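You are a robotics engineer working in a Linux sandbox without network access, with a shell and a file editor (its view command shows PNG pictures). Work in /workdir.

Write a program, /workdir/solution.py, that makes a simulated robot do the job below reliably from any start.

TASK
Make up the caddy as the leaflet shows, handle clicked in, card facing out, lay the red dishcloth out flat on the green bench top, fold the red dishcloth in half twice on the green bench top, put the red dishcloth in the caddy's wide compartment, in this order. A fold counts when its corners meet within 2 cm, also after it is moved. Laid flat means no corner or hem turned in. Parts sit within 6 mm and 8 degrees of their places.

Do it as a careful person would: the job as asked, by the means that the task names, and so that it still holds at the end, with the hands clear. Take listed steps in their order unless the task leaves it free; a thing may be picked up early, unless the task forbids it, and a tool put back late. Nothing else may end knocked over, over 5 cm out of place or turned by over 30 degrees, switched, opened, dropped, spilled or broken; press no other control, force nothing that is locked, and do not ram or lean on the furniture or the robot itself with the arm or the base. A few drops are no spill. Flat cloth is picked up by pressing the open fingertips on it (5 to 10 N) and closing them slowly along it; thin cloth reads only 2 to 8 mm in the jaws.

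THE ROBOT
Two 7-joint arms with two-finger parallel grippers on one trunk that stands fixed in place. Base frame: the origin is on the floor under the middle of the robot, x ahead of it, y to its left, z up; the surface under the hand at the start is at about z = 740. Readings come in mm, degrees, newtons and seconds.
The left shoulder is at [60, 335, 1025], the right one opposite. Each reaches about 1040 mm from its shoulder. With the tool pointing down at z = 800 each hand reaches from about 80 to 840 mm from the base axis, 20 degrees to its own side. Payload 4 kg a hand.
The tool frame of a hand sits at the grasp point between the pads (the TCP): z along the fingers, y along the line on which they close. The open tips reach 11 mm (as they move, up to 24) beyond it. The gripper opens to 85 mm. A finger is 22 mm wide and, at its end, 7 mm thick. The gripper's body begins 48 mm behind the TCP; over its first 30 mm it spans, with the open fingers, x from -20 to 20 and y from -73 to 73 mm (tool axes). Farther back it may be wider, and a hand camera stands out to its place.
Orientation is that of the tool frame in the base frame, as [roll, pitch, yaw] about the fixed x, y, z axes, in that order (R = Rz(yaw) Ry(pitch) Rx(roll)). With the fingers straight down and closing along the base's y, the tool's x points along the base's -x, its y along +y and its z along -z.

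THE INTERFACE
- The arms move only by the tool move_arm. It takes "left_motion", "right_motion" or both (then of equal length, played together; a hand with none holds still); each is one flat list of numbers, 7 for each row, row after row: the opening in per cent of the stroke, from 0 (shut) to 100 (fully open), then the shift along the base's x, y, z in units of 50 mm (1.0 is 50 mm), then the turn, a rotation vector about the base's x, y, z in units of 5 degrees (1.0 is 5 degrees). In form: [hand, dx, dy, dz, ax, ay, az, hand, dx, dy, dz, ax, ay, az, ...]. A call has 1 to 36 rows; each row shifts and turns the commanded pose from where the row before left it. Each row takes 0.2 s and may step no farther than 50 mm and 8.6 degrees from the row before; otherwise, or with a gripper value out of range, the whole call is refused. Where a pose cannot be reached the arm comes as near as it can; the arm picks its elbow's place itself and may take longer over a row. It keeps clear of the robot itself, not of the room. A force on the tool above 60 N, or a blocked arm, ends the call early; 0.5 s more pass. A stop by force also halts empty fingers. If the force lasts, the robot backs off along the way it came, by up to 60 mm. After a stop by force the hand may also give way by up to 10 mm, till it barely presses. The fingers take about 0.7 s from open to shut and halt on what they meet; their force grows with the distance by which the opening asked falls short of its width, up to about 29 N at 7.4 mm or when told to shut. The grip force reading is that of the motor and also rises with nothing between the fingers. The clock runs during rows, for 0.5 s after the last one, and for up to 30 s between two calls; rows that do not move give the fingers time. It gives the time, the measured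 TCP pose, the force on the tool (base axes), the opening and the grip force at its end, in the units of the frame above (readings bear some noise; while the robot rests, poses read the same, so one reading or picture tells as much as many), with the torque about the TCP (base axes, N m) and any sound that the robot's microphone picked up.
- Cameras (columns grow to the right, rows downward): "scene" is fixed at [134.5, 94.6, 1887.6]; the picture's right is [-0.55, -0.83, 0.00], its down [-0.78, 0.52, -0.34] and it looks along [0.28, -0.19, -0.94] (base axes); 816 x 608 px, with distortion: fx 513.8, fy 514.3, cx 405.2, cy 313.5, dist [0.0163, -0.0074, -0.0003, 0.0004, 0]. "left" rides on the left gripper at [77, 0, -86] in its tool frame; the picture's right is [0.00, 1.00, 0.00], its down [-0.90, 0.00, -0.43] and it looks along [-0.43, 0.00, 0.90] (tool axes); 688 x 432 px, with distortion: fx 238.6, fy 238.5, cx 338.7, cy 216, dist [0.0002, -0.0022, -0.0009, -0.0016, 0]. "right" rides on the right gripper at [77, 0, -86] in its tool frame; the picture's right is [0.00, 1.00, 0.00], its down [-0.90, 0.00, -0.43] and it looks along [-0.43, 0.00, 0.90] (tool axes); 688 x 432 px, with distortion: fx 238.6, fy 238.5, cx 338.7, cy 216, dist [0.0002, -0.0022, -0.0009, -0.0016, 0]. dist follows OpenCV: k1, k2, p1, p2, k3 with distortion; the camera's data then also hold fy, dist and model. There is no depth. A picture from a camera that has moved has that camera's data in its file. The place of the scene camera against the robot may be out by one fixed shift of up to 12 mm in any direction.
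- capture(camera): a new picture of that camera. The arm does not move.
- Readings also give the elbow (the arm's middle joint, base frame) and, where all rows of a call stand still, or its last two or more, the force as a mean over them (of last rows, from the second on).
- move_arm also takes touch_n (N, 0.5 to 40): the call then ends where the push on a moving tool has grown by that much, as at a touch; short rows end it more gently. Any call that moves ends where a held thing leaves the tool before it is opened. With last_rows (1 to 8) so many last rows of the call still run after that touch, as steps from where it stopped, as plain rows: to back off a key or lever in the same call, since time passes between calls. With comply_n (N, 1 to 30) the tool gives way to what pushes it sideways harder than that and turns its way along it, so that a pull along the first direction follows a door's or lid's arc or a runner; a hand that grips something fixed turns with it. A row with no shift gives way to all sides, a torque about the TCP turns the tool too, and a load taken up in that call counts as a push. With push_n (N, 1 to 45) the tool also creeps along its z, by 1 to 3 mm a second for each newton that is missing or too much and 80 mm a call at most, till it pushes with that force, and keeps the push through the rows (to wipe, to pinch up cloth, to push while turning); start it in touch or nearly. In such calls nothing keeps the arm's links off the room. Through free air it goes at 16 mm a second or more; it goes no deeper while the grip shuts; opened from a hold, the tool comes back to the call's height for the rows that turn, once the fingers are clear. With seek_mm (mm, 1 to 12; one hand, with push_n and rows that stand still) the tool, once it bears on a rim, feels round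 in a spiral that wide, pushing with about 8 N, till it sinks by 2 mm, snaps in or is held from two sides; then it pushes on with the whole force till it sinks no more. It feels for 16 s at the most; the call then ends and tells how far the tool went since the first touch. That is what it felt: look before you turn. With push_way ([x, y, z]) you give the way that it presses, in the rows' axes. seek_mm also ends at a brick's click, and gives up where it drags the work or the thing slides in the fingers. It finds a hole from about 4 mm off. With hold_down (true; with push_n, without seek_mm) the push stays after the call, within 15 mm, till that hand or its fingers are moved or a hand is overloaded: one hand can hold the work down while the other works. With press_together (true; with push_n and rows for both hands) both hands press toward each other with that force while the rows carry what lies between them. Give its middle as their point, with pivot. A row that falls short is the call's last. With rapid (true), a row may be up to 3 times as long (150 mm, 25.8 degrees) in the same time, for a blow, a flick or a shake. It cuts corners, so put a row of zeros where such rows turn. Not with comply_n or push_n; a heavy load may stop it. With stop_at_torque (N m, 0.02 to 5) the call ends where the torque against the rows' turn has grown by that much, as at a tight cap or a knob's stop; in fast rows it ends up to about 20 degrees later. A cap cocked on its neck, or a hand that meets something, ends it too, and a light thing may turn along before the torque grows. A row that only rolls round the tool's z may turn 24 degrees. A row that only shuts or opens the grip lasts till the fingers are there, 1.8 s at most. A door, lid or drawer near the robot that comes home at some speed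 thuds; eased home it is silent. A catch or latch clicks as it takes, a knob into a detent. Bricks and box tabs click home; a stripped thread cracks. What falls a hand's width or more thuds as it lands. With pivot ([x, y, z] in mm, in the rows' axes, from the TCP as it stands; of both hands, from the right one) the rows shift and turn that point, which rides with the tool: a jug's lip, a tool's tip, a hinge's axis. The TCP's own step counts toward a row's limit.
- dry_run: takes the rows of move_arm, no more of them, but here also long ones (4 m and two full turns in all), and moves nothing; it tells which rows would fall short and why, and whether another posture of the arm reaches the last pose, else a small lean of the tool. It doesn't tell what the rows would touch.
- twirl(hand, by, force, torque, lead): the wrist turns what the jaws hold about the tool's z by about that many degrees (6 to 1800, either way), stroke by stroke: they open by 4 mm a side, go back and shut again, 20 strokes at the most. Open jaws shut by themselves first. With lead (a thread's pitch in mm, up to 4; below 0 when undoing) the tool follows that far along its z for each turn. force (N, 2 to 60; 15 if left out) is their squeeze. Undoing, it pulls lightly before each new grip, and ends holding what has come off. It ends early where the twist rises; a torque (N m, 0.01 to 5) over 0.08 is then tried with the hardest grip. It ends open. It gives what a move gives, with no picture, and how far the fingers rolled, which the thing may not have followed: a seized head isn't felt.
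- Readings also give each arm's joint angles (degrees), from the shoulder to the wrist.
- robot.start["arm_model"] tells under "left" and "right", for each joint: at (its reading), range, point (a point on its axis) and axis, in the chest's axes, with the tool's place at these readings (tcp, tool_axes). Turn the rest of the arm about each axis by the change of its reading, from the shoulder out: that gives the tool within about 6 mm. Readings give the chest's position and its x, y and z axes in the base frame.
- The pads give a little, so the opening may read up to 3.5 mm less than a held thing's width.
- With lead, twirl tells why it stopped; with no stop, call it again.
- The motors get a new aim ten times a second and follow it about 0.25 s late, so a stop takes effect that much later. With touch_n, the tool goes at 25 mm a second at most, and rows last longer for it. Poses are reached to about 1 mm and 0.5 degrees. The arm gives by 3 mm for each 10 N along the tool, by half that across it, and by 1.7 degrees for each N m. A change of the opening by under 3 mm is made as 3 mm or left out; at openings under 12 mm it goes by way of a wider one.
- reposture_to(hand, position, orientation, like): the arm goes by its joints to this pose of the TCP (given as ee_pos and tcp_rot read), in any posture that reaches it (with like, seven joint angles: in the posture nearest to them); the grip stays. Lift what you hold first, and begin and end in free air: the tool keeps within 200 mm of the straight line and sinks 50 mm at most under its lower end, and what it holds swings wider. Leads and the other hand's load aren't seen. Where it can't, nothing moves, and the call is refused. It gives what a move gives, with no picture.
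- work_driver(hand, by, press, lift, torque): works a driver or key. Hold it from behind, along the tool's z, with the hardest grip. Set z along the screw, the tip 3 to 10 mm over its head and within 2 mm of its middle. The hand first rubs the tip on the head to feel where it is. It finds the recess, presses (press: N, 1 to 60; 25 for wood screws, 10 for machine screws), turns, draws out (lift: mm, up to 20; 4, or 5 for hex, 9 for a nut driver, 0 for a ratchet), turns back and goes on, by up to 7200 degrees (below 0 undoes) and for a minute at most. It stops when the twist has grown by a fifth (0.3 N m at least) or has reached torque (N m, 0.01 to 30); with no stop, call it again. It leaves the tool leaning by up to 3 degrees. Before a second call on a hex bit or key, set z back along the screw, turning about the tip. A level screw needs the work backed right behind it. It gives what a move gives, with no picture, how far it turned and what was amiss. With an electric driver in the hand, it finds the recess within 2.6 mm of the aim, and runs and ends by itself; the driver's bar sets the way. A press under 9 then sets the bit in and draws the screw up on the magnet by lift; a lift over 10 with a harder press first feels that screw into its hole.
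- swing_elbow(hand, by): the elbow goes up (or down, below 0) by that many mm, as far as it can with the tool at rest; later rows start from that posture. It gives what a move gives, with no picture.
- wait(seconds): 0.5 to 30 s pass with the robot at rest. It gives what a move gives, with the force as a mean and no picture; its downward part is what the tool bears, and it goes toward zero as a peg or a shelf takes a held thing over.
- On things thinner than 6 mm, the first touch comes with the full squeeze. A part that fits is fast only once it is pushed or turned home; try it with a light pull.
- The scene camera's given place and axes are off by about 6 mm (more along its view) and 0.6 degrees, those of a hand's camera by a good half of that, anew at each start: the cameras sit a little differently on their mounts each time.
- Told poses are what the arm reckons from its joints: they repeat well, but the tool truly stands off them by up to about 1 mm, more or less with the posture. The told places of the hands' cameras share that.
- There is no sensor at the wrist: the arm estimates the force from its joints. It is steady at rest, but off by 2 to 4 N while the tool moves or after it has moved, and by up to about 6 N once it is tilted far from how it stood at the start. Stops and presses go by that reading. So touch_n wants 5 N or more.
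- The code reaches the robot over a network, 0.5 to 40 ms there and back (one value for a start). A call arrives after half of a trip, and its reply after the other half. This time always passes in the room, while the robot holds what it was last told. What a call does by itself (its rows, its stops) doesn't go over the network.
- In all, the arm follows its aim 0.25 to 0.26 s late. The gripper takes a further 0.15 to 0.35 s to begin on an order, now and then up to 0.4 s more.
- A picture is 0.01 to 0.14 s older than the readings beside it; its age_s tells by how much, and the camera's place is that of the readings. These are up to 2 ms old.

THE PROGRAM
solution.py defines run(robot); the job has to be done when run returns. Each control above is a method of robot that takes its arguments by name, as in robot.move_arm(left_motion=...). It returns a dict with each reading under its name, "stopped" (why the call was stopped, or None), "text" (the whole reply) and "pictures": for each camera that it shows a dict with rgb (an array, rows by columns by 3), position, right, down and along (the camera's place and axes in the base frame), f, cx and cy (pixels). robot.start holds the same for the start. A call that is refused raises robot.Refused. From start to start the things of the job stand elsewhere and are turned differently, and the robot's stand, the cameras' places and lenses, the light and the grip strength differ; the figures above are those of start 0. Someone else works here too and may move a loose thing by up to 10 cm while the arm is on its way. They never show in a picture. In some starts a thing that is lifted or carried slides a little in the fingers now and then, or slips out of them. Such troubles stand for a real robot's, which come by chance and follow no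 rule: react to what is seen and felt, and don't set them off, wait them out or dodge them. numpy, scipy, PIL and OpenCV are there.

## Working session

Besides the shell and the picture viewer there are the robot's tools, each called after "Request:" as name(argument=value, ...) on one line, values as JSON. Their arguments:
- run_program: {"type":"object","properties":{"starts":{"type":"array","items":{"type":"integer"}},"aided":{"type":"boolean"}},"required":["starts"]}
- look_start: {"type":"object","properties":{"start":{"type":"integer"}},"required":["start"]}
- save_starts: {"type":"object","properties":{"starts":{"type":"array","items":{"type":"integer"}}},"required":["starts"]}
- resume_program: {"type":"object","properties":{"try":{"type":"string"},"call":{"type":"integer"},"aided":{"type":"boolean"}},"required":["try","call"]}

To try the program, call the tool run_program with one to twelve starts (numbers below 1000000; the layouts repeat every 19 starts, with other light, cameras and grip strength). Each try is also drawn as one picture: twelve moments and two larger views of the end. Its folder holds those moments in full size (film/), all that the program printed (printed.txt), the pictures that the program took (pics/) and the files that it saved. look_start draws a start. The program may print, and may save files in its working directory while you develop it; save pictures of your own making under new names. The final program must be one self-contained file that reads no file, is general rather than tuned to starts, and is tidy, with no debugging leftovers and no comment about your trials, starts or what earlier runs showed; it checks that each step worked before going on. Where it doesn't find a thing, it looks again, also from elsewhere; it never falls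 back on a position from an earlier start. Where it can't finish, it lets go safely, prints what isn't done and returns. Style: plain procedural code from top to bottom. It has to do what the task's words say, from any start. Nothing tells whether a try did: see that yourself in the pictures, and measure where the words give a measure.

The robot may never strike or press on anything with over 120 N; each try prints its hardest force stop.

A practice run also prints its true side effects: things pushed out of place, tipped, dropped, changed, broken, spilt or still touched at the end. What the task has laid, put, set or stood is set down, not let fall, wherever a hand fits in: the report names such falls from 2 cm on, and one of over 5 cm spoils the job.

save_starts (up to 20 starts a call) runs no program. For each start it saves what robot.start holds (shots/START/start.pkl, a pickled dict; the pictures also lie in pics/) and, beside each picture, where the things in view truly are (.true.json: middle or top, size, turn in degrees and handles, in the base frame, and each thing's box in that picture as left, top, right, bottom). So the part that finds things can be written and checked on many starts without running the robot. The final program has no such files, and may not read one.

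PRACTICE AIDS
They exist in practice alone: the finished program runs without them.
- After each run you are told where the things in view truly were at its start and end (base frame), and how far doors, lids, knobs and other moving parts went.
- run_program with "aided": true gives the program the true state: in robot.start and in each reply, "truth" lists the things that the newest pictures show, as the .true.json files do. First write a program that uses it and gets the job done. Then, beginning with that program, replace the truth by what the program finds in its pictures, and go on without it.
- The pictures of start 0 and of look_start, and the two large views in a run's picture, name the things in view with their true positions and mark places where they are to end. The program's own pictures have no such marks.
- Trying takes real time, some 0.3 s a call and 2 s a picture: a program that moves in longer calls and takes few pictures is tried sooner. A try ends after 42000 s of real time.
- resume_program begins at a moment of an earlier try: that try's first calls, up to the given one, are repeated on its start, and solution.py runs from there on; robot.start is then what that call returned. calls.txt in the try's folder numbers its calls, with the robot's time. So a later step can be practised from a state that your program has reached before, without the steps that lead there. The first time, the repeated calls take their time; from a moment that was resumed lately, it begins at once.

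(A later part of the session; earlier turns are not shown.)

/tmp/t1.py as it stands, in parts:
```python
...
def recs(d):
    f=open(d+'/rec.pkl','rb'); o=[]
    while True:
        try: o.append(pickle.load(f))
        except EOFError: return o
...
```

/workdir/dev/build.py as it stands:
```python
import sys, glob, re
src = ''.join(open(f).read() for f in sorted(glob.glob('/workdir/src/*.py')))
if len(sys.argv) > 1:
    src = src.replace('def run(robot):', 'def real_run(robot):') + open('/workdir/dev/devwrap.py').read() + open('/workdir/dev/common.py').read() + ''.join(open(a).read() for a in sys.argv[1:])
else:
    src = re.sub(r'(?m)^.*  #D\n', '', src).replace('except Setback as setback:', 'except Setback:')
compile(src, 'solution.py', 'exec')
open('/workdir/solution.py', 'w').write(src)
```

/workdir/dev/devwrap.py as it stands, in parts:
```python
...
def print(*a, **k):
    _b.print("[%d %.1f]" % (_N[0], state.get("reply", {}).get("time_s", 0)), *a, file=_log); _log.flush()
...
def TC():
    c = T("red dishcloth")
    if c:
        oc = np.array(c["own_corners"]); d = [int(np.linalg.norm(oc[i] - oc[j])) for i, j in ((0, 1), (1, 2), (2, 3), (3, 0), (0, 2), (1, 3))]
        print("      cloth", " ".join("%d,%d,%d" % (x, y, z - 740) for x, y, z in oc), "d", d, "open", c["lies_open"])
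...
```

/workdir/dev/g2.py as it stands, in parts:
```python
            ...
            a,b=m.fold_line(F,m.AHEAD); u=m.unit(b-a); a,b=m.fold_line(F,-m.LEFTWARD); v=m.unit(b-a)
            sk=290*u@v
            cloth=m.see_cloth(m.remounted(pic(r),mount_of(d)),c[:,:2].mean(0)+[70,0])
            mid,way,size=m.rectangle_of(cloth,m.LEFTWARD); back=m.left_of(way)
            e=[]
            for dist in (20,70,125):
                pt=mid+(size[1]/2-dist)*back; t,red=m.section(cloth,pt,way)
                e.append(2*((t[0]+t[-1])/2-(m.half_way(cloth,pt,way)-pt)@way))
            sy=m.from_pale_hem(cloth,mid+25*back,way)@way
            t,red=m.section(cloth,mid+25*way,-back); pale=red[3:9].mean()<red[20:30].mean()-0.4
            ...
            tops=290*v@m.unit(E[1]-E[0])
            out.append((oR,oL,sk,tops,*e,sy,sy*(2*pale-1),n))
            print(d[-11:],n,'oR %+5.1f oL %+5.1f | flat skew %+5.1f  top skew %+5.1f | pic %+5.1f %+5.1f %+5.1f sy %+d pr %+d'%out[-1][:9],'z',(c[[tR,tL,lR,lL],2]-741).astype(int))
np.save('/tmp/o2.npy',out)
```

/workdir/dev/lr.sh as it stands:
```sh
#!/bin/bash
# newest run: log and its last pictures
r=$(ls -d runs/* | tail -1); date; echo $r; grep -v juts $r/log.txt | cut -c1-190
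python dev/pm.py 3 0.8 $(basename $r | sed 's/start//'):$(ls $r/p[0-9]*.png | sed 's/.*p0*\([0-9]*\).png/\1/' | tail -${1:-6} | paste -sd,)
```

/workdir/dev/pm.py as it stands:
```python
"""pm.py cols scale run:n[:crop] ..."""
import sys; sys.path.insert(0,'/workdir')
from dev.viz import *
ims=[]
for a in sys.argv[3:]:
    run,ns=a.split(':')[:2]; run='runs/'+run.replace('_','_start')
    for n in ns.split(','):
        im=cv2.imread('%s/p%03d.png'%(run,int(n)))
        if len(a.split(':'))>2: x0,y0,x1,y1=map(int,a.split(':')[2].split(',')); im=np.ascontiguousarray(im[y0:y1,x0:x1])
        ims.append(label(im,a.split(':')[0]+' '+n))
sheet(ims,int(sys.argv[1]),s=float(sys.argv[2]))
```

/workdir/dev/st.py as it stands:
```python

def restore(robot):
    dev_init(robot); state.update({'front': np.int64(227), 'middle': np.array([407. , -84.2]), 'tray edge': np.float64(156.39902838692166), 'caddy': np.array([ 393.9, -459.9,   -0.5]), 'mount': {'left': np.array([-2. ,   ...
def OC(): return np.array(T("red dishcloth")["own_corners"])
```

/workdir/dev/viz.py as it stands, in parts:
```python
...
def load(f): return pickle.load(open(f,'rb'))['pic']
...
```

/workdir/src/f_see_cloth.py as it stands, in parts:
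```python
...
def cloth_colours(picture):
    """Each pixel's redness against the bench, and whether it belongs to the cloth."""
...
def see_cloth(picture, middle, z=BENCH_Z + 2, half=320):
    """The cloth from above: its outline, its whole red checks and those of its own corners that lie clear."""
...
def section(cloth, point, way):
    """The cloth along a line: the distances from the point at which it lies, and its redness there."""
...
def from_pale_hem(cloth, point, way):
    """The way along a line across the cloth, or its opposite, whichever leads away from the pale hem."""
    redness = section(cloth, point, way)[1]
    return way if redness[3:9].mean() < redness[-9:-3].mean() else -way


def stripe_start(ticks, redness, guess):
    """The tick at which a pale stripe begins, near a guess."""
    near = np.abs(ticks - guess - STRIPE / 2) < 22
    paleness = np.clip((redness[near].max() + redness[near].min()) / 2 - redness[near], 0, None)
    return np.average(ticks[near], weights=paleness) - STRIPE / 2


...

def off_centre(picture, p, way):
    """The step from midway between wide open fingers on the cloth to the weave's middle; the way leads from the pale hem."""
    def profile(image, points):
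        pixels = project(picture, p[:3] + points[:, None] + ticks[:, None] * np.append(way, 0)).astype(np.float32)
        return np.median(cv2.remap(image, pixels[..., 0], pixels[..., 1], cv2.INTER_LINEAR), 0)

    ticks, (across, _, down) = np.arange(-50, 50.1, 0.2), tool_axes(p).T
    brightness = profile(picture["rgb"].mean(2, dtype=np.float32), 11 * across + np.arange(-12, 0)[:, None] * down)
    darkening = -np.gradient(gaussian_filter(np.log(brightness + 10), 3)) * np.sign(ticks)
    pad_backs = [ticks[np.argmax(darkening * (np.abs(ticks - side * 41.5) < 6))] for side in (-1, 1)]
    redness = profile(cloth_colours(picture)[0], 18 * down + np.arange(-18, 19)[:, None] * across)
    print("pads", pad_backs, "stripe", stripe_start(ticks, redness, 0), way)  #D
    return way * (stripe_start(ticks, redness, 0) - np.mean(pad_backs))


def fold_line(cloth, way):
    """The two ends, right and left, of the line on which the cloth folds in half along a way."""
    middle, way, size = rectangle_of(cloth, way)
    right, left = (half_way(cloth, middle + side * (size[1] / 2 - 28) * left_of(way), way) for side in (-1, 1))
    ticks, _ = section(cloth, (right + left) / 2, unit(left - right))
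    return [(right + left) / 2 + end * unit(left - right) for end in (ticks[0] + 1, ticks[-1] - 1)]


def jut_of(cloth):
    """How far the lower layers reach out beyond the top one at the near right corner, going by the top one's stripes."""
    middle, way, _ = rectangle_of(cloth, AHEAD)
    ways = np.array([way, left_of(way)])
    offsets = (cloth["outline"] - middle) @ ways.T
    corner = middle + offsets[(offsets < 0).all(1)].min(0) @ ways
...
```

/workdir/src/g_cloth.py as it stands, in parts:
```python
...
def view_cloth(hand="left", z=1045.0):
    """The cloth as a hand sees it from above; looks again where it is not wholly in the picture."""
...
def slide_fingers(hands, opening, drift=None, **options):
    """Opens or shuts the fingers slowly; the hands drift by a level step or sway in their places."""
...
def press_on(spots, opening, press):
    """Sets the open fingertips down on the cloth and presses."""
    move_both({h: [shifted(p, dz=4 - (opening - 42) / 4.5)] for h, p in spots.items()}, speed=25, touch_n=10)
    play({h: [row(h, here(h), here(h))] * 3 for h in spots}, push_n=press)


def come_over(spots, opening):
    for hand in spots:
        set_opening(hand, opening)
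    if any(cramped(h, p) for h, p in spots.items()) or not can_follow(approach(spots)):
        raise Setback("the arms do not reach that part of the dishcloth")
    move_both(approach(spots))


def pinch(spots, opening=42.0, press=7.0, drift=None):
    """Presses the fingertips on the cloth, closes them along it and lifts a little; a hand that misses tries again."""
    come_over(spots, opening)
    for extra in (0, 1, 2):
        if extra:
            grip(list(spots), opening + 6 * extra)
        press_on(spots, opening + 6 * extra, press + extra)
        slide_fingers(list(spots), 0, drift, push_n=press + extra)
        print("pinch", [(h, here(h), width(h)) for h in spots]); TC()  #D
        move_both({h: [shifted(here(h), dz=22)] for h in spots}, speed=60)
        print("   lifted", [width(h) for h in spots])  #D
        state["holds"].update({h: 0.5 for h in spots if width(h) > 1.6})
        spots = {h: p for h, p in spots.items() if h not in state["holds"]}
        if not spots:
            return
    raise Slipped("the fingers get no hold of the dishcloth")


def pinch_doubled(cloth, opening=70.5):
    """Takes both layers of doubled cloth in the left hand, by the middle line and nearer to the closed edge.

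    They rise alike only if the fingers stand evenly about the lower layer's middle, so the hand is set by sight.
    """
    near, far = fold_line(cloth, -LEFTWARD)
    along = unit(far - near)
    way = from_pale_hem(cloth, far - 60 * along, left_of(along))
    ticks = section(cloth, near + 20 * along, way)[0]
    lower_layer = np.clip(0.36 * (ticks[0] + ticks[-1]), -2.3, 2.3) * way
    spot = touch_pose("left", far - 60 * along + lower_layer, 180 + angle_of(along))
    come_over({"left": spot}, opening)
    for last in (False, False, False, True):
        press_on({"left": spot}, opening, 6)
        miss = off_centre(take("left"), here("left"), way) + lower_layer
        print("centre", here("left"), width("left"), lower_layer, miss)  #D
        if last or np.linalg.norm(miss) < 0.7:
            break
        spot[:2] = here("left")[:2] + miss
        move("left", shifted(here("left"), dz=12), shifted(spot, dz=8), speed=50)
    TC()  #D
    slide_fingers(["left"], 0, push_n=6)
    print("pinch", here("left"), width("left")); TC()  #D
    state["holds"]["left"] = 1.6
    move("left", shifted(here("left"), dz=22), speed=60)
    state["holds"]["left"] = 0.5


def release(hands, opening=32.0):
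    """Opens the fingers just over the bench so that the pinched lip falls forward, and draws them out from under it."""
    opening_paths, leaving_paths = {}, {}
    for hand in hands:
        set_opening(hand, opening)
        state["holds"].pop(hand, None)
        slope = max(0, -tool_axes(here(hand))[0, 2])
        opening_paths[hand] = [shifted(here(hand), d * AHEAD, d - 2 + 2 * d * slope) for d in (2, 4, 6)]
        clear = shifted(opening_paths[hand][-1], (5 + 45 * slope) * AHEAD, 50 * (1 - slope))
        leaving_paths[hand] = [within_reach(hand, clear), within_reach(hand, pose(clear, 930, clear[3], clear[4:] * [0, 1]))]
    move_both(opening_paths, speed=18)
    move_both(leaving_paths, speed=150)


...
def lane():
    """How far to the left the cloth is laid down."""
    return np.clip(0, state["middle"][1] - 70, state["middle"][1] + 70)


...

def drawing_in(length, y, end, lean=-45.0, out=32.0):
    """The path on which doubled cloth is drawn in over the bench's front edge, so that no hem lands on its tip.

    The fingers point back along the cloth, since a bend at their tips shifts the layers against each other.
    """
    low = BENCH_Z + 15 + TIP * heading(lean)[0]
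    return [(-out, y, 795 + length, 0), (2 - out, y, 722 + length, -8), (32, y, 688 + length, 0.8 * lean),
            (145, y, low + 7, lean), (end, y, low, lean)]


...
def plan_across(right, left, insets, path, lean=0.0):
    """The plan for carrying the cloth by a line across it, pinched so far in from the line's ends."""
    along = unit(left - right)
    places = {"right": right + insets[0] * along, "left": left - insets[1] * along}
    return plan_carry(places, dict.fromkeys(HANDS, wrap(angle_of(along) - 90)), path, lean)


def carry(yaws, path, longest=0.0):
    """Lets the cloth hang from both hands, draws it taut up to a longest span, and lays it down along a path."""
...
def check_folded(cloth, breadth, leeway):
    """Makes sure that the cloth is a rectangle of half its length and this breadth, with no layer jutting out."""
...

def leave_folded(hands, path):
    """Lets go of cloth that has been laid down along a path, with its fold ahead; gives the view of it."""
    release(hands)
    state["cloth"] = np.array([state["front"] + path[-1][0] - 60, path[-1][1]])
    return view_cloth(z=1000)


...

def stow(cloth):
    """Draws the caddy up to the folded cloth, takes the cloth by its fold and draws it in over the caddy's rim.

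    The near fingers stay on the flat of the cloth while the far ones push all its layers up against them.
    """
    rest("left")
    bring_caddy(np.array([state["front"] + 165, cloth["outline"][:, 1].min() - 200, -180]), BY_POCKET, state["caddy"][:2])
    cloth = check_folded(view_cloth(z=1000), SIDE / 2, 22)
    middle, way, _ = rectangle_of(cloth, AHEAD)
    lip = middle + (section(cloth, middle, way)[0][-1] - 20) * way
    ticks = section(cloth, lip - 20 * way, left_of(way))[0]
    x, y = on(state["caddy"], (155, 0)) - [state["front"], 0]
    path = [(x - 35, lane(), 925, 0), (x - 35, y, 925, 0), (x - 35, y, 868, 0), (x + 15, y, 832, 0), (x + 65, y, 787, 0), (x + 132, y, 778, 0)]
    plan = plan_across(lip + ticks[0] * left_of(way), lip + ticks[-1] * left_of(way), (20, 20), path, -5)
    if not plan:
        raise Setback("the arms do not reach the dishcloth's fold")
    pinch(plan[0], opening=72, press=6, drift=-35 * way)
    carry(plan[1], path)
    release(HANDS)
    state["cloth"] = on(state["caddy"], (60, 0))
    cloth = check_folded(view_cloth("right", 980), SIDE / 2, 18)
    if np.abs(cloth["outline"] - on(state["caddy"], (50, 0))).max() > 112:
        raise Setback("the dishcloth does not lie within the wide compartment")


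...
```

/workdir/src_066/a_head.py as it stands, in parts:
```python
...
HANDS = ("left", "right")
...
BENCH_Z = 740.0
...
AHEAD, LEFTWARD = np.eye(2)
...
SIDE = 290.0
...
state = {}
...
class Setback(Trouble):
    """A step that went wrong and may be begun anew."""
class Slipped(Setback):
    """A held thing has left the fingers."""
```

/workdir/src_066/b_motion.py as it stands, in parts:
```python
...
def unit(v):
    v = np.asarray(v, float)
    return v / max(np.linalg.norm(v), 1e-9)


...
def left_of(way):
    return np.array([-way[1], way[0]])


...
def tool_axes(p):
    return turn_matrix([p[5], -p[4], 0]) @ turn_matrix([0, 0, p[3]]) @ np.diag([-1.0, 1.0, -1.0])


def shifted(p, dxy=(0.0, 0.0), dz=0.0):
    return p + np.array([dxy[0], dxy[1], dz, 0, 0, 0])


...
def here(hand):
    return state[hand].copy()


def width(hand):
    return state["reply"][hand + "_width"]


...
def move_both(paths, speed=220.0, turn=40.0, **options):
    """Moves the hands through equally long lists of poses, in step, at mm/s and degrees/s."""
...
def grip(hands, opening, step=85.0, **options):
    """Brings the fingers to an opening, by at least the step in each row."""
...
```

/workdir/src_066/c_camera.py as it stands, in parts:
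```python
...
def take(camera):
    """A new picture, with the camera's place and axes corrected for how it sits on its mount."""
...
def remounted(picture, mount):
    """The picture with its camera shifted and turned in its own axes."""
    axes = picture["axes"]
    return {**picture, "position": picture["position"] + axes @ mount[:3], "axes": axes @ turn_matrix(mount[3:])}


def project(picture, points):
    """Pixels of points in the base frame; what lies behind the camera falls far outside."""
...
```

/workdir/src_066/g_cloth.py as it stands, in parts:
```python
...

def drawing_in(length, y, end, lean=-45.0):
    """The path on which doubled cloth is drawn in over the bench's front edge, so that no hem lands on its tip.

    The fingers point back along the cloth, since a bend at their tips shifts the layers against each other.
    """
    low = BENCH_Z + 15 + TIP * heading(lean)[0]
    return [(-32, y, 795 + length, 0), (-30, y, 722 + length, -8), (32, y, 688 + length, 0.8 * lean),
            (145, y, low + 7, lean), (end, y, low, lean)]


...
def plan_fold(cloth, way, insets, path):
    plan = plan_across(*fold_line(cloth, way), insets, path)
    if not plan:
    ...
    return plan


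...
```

View /workdir/pics/a.png

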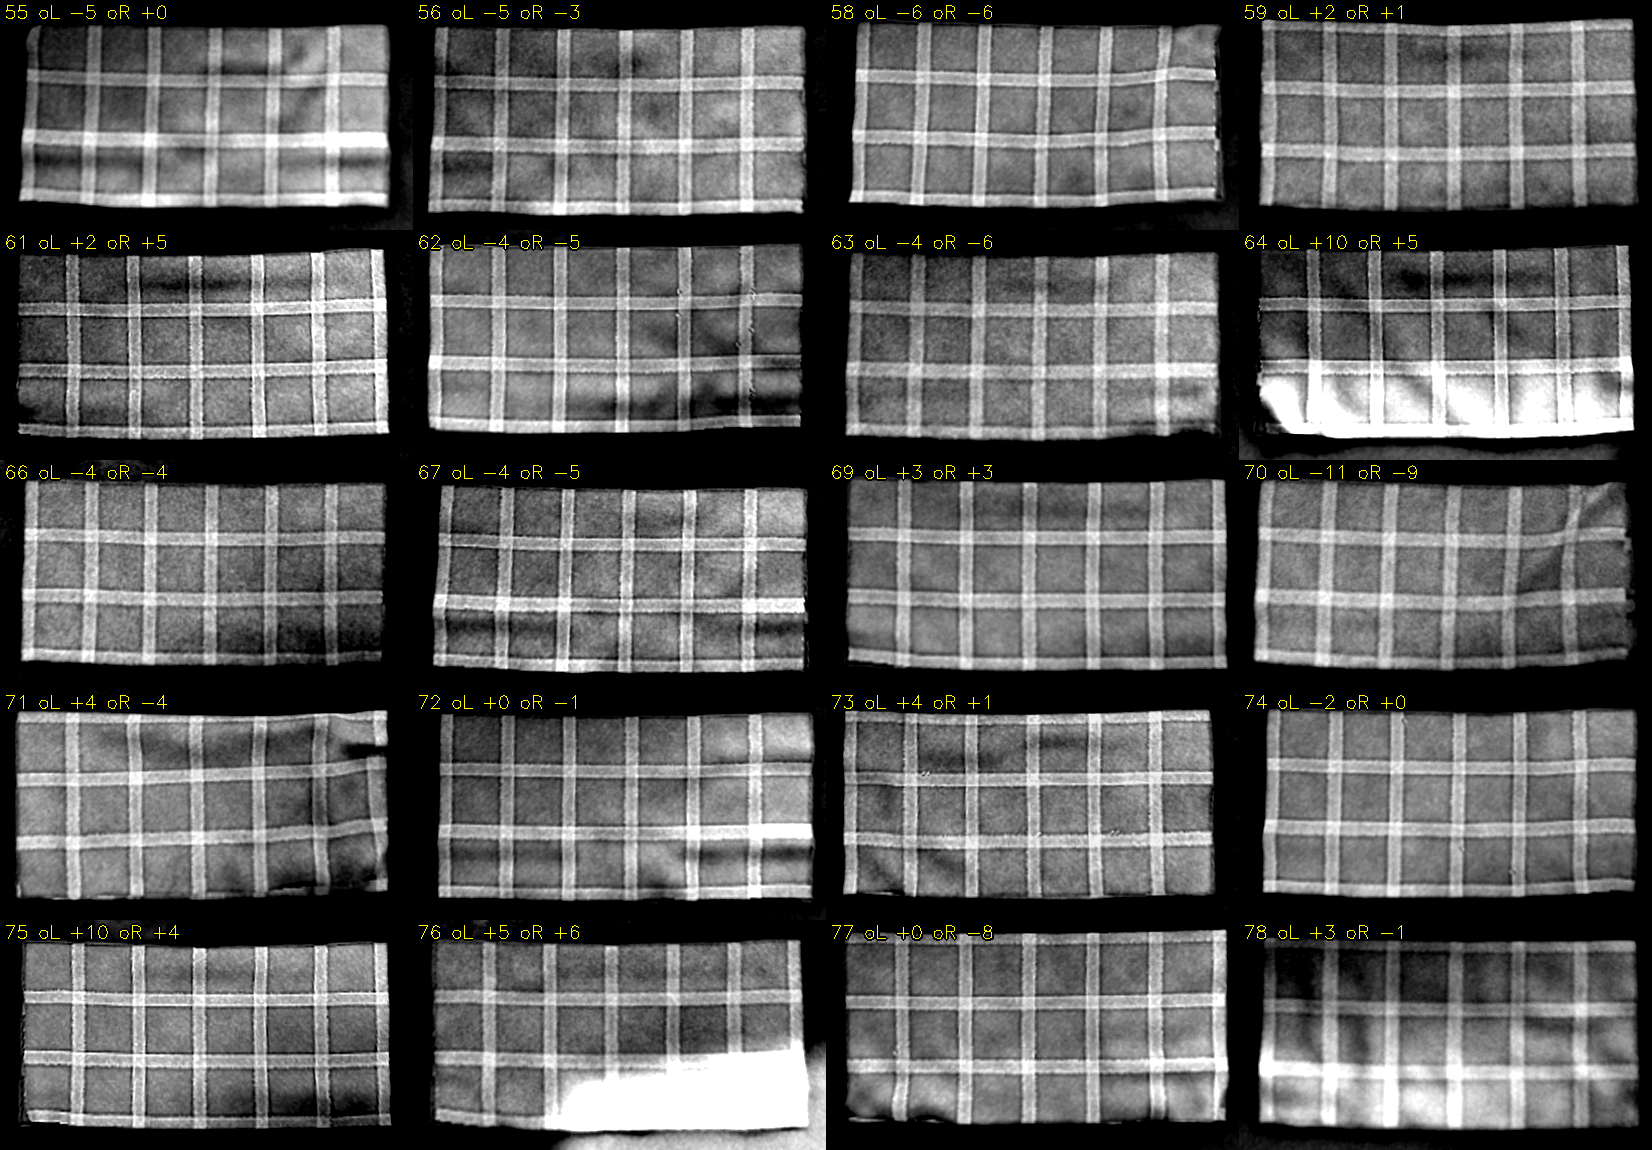

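```bash
cd /workdir; python - <<'E'
s=open('dev/g2.py').read()
s=s.replace("            sk=290*u@v\n","""            sk=290*u@v
            T=np.array([c_['tip'] for c_ in F['corners']]); 
            if len(T)!=4: continue
            Q=(T-T.mean(0))@np.array([v,u]).T; q=np.sign(Q[:,0]*Q[:,1])
            dd=np.linalg.norm(np.subtract(*T[q>0]))-np.linalg.norm(np.subtract(*T[q<0]))
            C=np.array([k_.mean(0) for k_ in F['checks']]); W=(C-C.mean(0))@np.array([v,u]).T; ij=np.round(W/48.8+2.5)
            M=np.linalg.lstsq(np.c_[ij,np.ones(len(ij))],C,rcond=None)[0]; gs=6*M[0]@M[1]/49
""").replace("sy*(2*pale-1),n))","sy*(2*pale-1),dd,gs,n))").replace("out[-1][:9],","out[-1][:9],'dd %+.1f gs %+.1f'%(dd,gs),")
open('dev/g2.py','w').write(s)
E
python dev/g2.py 042 043 044 056 >/dev/null 2>&1; cat > /tmp/r.py <<'E'
import numpy as np, itertools
np.set_printoptions(precision=2,suppress=True,linewidth=200)
D=np.load('/tmp/o2.npy'); D=D[(abs(D[:,0]-D[:,1])<12)&(abs(D[:,0]+D[:,1])<22)&(D[:,-1]<=2)]; o=(D[:,0]+D[:,1])/2; print(len(o),o.std())
F=dict(zip('sk tops p20 p70 p125 sy pr dd gs'.split(),D.T[2:-1])); F['pm']=(F['p20']+F['p70'])/2
for k in (1,2,3,4):
    R=[]
    for names in itertools.combinations(F,k):
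        X=np.array([F[n] for n in names]).T; H=X@np.linalg.pinv(X); r=(o-H@o)/(1-np.diag(H)+1e-9)
        R.append((np.sqrt(np.mean(r**2)),np.median(abs(r)),names,np.linalg.pinv(X)@o))
    for x in sorted(R,key=lambda x:x[0])[:6]: print('%.2f med %.2f'%x[:2],*x[2:])
    print()
E
python /tmp/r.py
```

```text
53 4.768716288203761
2.95 med 1.53 ('pr',) [4.]
3.08 med 1.97 ('gs',) [0.9]
3.35 med 2.18 ('p20',) [0.78]
3.40 med 1.81 ('dd',) [0.48]
3.46 med 2.33 ('pm',) [0.95]
3.62 med 2.72 ('tops',) [0.65]

2.20 med 1.36 ('pr', 'gs') [2.64 0.56]
2.39 med 1.03 ('p20', 'pr') [0.45 2.83]
2.40 med 1.02 ('pr', 'pm') [2.92 0.55]
2.52 med 1.12 ('p70', 'pr') [0.59 3.23]
2.52 med 1.88 ('p20', 'gs') [0.46 0.62]
2.58 med 1.36 ('sk', 'pr') [0.46 3.07]

1.90 med 1.12 ('p20', 'pr', 'gs') [0.31 2.15 0.44]
1.93 med 1.13 ('pr', 'gs', 'pm') [2.25 0.43 0.36]
2.03 med 1.21 ('p70', 'pr', 'gs') [0.35 2.45 0.45]
2.06 med 1.48 ('tops', 'pr', 'gs') [0.18 2.28 0.49]
2.13 med 0.96 ('sy', 'pr', 'pm') [-2.03  3.19  0.95]
2.14 med 0.92 ('p20', 'sy', 'pr') [ 0.74 -1.87  3.03]

1.67 med 0.96 ('p125', 'pr', 'gs', 'pm') [-0.48  2.22  0.39  0.59]
1.71 med 0.99 ('p20', 'p125', 'pr', 'gs') [ 0.44 -0.39  2.12  0.42]
1.77 med 1.01 ('p20', 'sy', 'pr', 'gs') [ 0.53 -1.28  2.39  0.37]
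1.82 med 1.10 ('p70', 'p125', 'pr', 'gs') [ 0.65 -0.48  2.52  0.4 ]
1.85 med 1.01 ('sy', 'pr', 'gs', 'pm') [-1.35  2.56  0.35  0.66]
1.88 med 1.14 ('tops', 'p20', 'pr', 'gs') [0.12 0.27 1.97 0.4 ]
```

```bash
cd /workdir; cat > /tmp/e.py <<'E'
import sys; sys.path.insert(0,'/workdir')
from dev.ed import *
cut(F,'def off_centre','def fold_line','''def off_centre(picture, p, way):
    """The step from midway between wide open fingers on the cloth to the weave's middle; the way leads from the pale hem."""
    def profile(image, points):
        pixels = project(picture, points[:, None] + ticks[:, None] * np.append(way, 0)).astype(np.float32)
        return np.median(cv2.remap(image, pixels[..., 0], pixels[..., 1], cv2.INTER_LINEAR), 0)

    ticks, (across, _, down) = np.arange(-50, 50.1, 0.2), tool_axes(p).T
    brightness = profile(picture["rgb"].mean(2, dtype=np.float32), p[:3] + 11 * across - np.arange(12)[:, None] * down)
    darkening = -np.gradient(gaussian_filter(np.log(brightness + 10), 3)) * np.sign(ticks)
    pad_backs = [ticks[np.argmax(darkening * (np.abs(ticks - side * 42) < 6))] for side in (-1, 1)]
    between = p[:3] + 18 * down - np.arange(36)[:, None] * across
    between[:, 2] = BENCH_Z + 4
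    print("pads %.1f %.1f" % tuple(pad_backs), "stripe %.1f" % stripe_start(ticks, profile(cloth_colours(picture)[0], between), 0), way)  #D
    return way * (stripe_start(ticks, profile(cloth_colours(picture)[0], between), 0) - np.mean(pad_backs))


def layer_offset(cloth, near, far):
    """How far the lower layer of doubled cloth lies beside the top one at the near hem, and the way from the pale hem.

    The outline shows part of it; and the weave hangs askew, longer from the corner where its two pale hems meet.
    """
    along = unit(far - near)
    way = from_pale_hem(cloth, near + 25 * along, left_of(along))
    ticks = section(cloth, near + 20 * along, way)[0]
    return way * (0.45 * (ticks[0] + ticks[-1]) + 2.8 * from_pale_hem(cloth, near + 25 * way, along) @ along), way


''')
cut(G,'def pinch_doubled','def release','''def pinch_doubled(spots, offset, way, opening=71.5):
    """Takes both layers of doubled cloth by its middle line; the lower one lies offset at the near, right hand.

    The layers rise alike only if the fingers stand evenly about both their middles, so the hands are set by sight.
    """
    aims = {"left": 0 * way, "right": way * np.clip(0.66 * offset @ way, -2.7, 2.7)}
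    spots = {hand: shifted(p, aims[hand]) for hand, p in spots.items()}
    come_over(spots, opening)
    for last in (False, False, False, True):
        press_on(spots, opening, 6)
        misses = {hand: off_centre(take(hand), here(hand), way) + aims[hand] for hand in HANDS}
        print("centre", [(here(h), width(h), misses[h]) for h in HANDS], offset)  #D
        if last or max(map(np.linalg.norm, misses.values())) < 0.7:
            break
        spots = {hand: shifted(p, misses[hand] + way * ((here(hand) - p)[:2] @ way)) for hand, p in spots.items()}
        move_both({hand: [shifted(here(hand), dz=12), shifted(p, dz=8)] for hand, p in spots.items()}, speed=50)
    TC()  #D
    if len(close_and_lift(HANDS, 6)) < 2:
        raise Slipped("the fingers get no hold of the doubled dishcloth")


''')
cut(G,'def pinch(spots','def pinch_doubled','''def close_and_lift(hands, press, drift=None):
    """Closes the pressed fingertips along the cloth and lifts a little; gives those hands that hold it."""
    slide_fingers(hands, 0, drift, push_n=press)
    print("pinch", [(h, here(h), width(h)) for h in hands]); TC()  #D
    move_both({h: [shifted(here(h), dz=22)] for h in hands}, speed=60)
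    print("   lifted", [width(h) for h in hands])  #D
    holding = [hand for hand in hands if width(hand) > 1.6]
    state["holds"].update(dict.fromkeys(holding, 0.5))
    return holding


def pinch(spots, opening=42.0, press=7.0, drift=None):
    """Pinches the cloth up from the bench; a hand that misses tries again, wider and harder."""
    come_over(spots, opening)
    for extra in (0, 1, 2):
        if extra:
            grip(list(spots), opening + 6 * extra)
        press_on(spots, opening + 6 * extra, press + extra)
        holding = close_and_lift(list(spots), press + extra, drift)
        spots = {hand: p for hand, p in spots.items() if hand not in holding}
        if not spots:
            return
    raise Slipped("the fingers get no hold of the dishcloth")


''')
sub(G,'lean=-45.0, out=32.0):','lean=-45.0):')
sub(G,'[(-out, y, 795 + length, 0), (2 - out, y, 722 + length, -8)','[(-32, y, 795 + length, 0), (-30, y, 722 + length, -8)')
cut(G,'def leave_folded','def stow','''def plan_fold(line, insets, path):
    plan = plan_across(*line, insets, path)
    if not plan:
        raise Setback("the arms do not reach the dishcloth's middle line")
    return plan


def fold(yaws, path):
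    """Lays cloth that is held by its middle line down in half, with the fold ahead; gives the view of it."""
    carry(yaws, path)
    release(HANDS)
    state["cloth"] = np.array([state["front"] + path[-1][0] - 60, path[-1][1]])
    return view_cloth(z=1000)


def fold_first(cloth):
    path = drawing_in(117, lane(), max(195, 480 - state["front"]))
    spots, yaws = plan_fold(fold_line(cloth, AHEAD), (16, 16), path)
    pinch(spots)
    return check_folded(fold(yaws, path), SIDE, 18)


def fold_second(cloth, leeway):
    line, path = fold_line(cloth, -LEFTWARD), drawing_in(105, 40, max(180, 440 - state["front"]), -32)
    spots, yaws = plan_fold(line, (48, 15), path)
    pinch_doubled(spots, *layer_offset(cloth, *line))
    return check_folded(fold(yaws, path), SIDE / 2, leeway)


''')
E
python /tmp/e.py; cat > dev/e39.py <<'E'
def dev_main(robot):
    restore(robot)
    cloth = view_cloth(z=1000); TC()
    stow(fold_second(cloth, 30))
E
python dev/build.py dev/st.py dev/e39.py; cat > dev/g4.py <<'E'
import sys,glob,re; sys.path.insert(0,'/workdir')
from dev.viz import *
m=lib(); g=m.see_cloth.__globals__; g['print']=lambda *a,**k:None
oc=lambda r: np.array(tr(r,'red dishcloth')['own_corners'])
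def mount_of(d):
    l=[x for x in open(d+'/log.txt') if 'calibrate left' in x]
    return np.array([float(v) for v in re.findall(r'\[([^\]]*)\]',l[-1])[2].split()])
E=[]
for run in sys.argv[1:]:
  for d in sorted(glob.glob('/workdir/runs/%s_start*'%run)):
    R=recs(d); n=0
    for k,r in enumerate(R):
        if r['call']=='move_arm' and 'slide_fingers' in r['who'] and 'fold_first' in r['who']: top=np.argsort(oc(R[k-3])[:,0])[:2]
        if r['call']=='capture' and 'fold_first' in r['who'] and 'view_cloth' in r['who'] and k+1<len(R) and 'fold_second' in R[k+1]['who']:
            n+=1
            if n>1: continue
            c=oc(r); low=[i for i in range(4) if i not in top]; o=c[low,1].mean()-c[top,1].mean()
            cloth=m.see_cloth(m.remounted(pic(r),mount_of(d)),c[:,:2].mean(0)+[70,0])
            e=m.layer_offset(cloth,*m.fold_line(cloth,-m.LEFTWARD))[0][1]; E.append((o,e)); print('%s %+.1f %+.1f |'%(d[-2:],o,e),end=' ')
E=np.array(E); print('\n',np.std(E[:,0]-E[:,1]),np.median(abs(E[:,0]-E[:,1])))
E
python dev/g4.py 042 043 044 056
```

```text
31 -1.0 +4.1 | 33 +2.5 +3.7 | 34 -4.5 -3.7 | 35 -2.0 -1.0 | 36 -5.0 -4.6 | 37 +5.0 +5.0 | 38 +0.5 -4.1 | 39 +2.0 +4.1 | 40 +4.0 +3.7 | 41 -3.5 -4.6 | 42 +3.5 +4.1 | 43 -4.0 -4.1 | 44 +12.5 -1.0 | 45 +4.0 +4.1 | 48 +5.5 +6.4 | 49 -7.0 -6.8 | 50 -4.5 -2.8 | 53 -4.5 -4.6 | 54 +11.5 -3.2 | 55 -2.5 -3.2 | 56 -4.0 -3.7 | 58 -6.0 -5.5 | 59 +1.5 +1.9 | 61 +3.5 +4.6 | 62 -4.5 -2.8 | 63 -5.0 -4.1 | 64 +7.5 +4.6 | 66 -4.0 -4.1 | 67 -4.5 -4.6 | 69 +3.0 +4.1 | 70 -10.0 -6.8 | 71 +0.0 -0.5 | 72 -0.5 -3.7 | 73 +2.5 +1.0 | 74 -1.0 -2.8 | 75 +7.0 +3.7 | 76 +5.5 +4.1 | 77 -4.0 -2.3 | 78 +1.0 +0.5 | 
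 3.5872316687162265 1.0001337798751446
```

Request:
resume_program(try="runs/044_start58", call=251, aided=true)

```text
start 58: the program ran to its end; ended at 546 s after 52 calls; force stops 0; side effects: none; picture: runs/068_start58/film.png
truly, at the start (base frame, mm): teal caddy middle [415.0, -329.0, 760.0], turned -100.0 degrees; white caddy insert middle [430.0, 270.0, 771.0], turned 0.0 degrees; dish gel bottle middle [329.0, 342.0, 810.0], turned -90.0 degrees; scouring powder tub middle [330.0, 270.0, 796.0], turned -90.0 degrees; pot brush middle [330.0, 198.0, 790.0], turned -90.0 degrees; combo price card middle [262.0, 320.0, 773.0], turned -90.0 degrees; green scouring pad middle [262.0, 208.0, 771.0], turned -90.0 degrees; teal caddy handle middle [495.0, 271.0, 811.0], turned 0.0 degrees; red dishcloth middle [467.0, 36.0, 757.0], its own corners [[432.0, 108.0, 742.0], [371.0, -2.0, 750.0], [437.0, -30.0, 765.0], [591.0, 84.0, 741.0]], 32% lying open; green bench top top [620.0, -35.0, 740.0], turned 90.0 degrees; caddy's wide compartment top [395.0, -377.0, 744.0], turned -100.0 degrees; caddy parts tray middle [380.0, 270.0, 755.0], turned -90.0 degrees; caddy leaflet middle [739.0, -46.0, 873.0], turned -105.0 degrees
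truly, at the end (base frame, mm): teal caddy middle [391.0, -271.0, 760.0], turned -179.0 degrees; white caddy insert middle [499.0, -258.0, 769.0], turned -179.0 degrees; dish gel bottle middle [505.0, -192.0, 808.0], turned -179.0 degrees; scouring powder tub middle [506.0, -257.0, 794.0], turned -179.0 degrees; pot brush middle [507.0, -323.0, 788.0], turned 180.0 degrees; combo price card middle [338.0, -152.0, 779.0], turned -179.0 degrees; green scouring pad middle [342.0, -380.0, 777.0], turned -180.0 degrees; teal caddy handle middle [449.0, -259.0, 809.0], turned -179.0 degrees; red dishcloth middle [376.0, 21.0, 745.0], its own corners [[314.0, -49.0, 751.0], [324.0, -61.0, 741.0], [292.0, -48.0, 741.0], [316.0, -47.0, 748.0]], 28% lying open; green bench top top [620.0, -35.0, 740.0], turned 90.0 degrees; caddy's wide compartment top [341.0, -260.0, 744.0], turned -179.0 degrees; caddy parts tray middle [379.0, 270.0, 755.0], turned -90.0 degrees; caddy leaflet middle [740.0, -46.0, 873.0], turned -105.0 degrees
EXC 30))
    ~~~~^^^^^^^^^^^^^^^^^^^^^^^^
  File "solution.py", line 1629, in stow
    cloth = check_folded(view_cloth(z=1000), SIDE / 2, 22)
  File "solution.py", line 1589, in check_folded
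    raise Setback("the dishcloth's corners do not meet")
<run_path>.Setback: the dishcloth's corners do not meet
```

```bash
cd /workdir; bash dev/lr.sh 9
```

```text
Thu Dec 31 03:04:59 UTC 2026
runs/068_start58
[2 460.9]    see: area 0.53 whole ['0:2/f3', '0:145/f1', '2:142/f5', '2:0/f6'] open 0.52
[2 460.9]       cloth 336,137,7 336,-158,3 337,-164,1 335,131,3 d [295, 6, 295, 7, 301, 289] open 0.52
[8 468.8] pads -40.6 44.4 stripe 0.7 [-0. -1.]
[9 468.8] pads -43.8 44.2 stripe -3.8 [-0. -1.]
[9 468.8] centre [(array([466.4, -16.6, 759.6, 178. , -18.1,   0.4]), 72.0, array([0. , 1.2])), (array([373. , -15.3, 760.1, 178.2,  18.9,  -0.7]), 72.4, array([0. , 1.3]))] [-0.2 -5. ]
[13 472.1] pads -41.0 44.4 stripe 1.2 [-0. -1.]
[14 472.1] pads -44.0 44.4 stripe -1.6 [-0. -1.]
[14 472.1] centre [(array([466. , -16.4, 759.7, 178.1, -18.2,   0.7]), 72.4, array([0. , 0.5])), (array([372.5, -13.9, 759.8, 178.2,  18.7,  -0.2]), 72.0, array([-0. , -0.9]))] [-0.2 -5. ]
[18 475.4] pads -40.8 44.4 stripe 0.7 [-0. -1.]
[19 475.4] pads -44.0 44.2 stripe -2.7 [-0. -1.]
[19 475.4] centre [(array([466.4, -16.6, 759.6, 178.1, -18.6,   0.4]), 72.4, array([0. , 1.1])), (array([372.5, -15.1, 760.1, 178.2,  18.8,  -0.6]), 72.0, array([0. , 0.1]))] [-0.2 -5. ]
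[23 478.9] pads -40.8 44.0 stripe 1.3 [-0. -1.]
[24 478.9] pads -44.4 43.6 stripe -2.1 [-0. -1.]
[24 478.9] centre [(array([466.7, -16.1, 759.4, 177.8, -18.3,   0.6]), 72.4, array([0. , 0.3])), (array([372.6, -14.2, 760.1, 177.8,  19. ,  -0.7]), 72.4, array([-0., -1.]))] [-0.2 -5. ]
[24 478.9]       cloth 336,136,7 335,-158,3 336,-164,1 335,130,3 d [294, 6, 294, 7, 300, 288] open 0.52
[25 478.9] STOP stopped in row 2 (left hand): the held thing left the tool; the commanded pose is now the measured one
[26 484.3] pinch [('left', array([468.4, -19.2, 767.9, 177.7, -18.3,   0.4]), 9.1), ('right', array([372.9, -14.2, 767.7, 177.6,  19. ,  -0.3]), 12.7)]
[26 484.3]       cloth 345,109,7 339,-134,3 340,-141,1 343,103,3 d [243, 7, 244, 7, 250, 237] open 0.42
[27 485.2]    lifted [8.0, 12.3]
[29 491.4] hangs [(array([194.8,  87.5, 899.7, 270.5,  -5.1, -15.4]), 8.0), (array([194.7,  -6.7, 899.9, 270.2,  -0.2,  15.8]), 3.2)]
[29 491.4]       cloth 180,-43,17 224,-38,19 208,-36,-9 182,-40,16 d [44, 32, 36, 3, 38, 42] open 0.08
[30 494.8] laid [(array([440.7,  86.7, 776.2, 270. , -31.8, -15.7]), 7.6), (array([441.2,  -6.7, 775.5, 270. , -32.3,  15.4]), 3.2)]
[30 494.8]       cloth 313,-50,11 324,-61,1 292,-48,1 315,-47,8 d [18, 34, 24, 4, 23, 18] open 0.26
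[35 506.8]    see: area 0.30 whole ['1:139/f4'] open 0.28
[35 506.8] FOLDED [173.5 161.2] 1.20 jut 27.7
[35 506.8]       cloth 314,-49,11 324,-61,1 292,-48,1 316,-47,8 d [18, 34, 25, 4, 24, 17] open 0.28
[38 514.5] spot caddy [ 393.3 -459.6   -0.6] 0.69 [ 1.3  0.2 -0.6]
[41 522.1] caddy grip 72.0 [ 0.1 -0.4 -2.1  0.   0.2 -0.1]
[49 538.6] spot caddy [ 393.2 -259.5 -179.7] 0.59 [ 2.3 -0.2 -0.7]
[52 545.5]    see: area 0.30 whole ['1:139/f3'] open 0.28
[52 545.5] FOLDED [174.5 162.3] 1.20 jut 27.1
[52 545.5]       cloth 314,-49,11 324,-61,1 292,-48,1 316,-47,8 d [18, 34, 25, 4, 24, 17] open 0.28
[52 545.5] Traceback (most recent call last):
  File "solution.py", line 1748, in run
    try: dev_main(_Proxy(robot))
         ~~~~~~~~^^^^^^^^^^^^^^^
  File "solution.py", line 1773, in dev_main
    stow(fold_second(cloth, 30))
    ~~~~^^^^^^^^^^^^^^^^^^^^^^^^
  File "solution.py", line 1629, in stow
    cloth = check_folded(view_cloth(z=1000), SIDE / 2, 22)
  File "solution.py", line 1589, in check_folded
    raise Setback("the dishcloth's corners do not meet")
<run_path>.Setback: the dishcloth's corners do not meet
```

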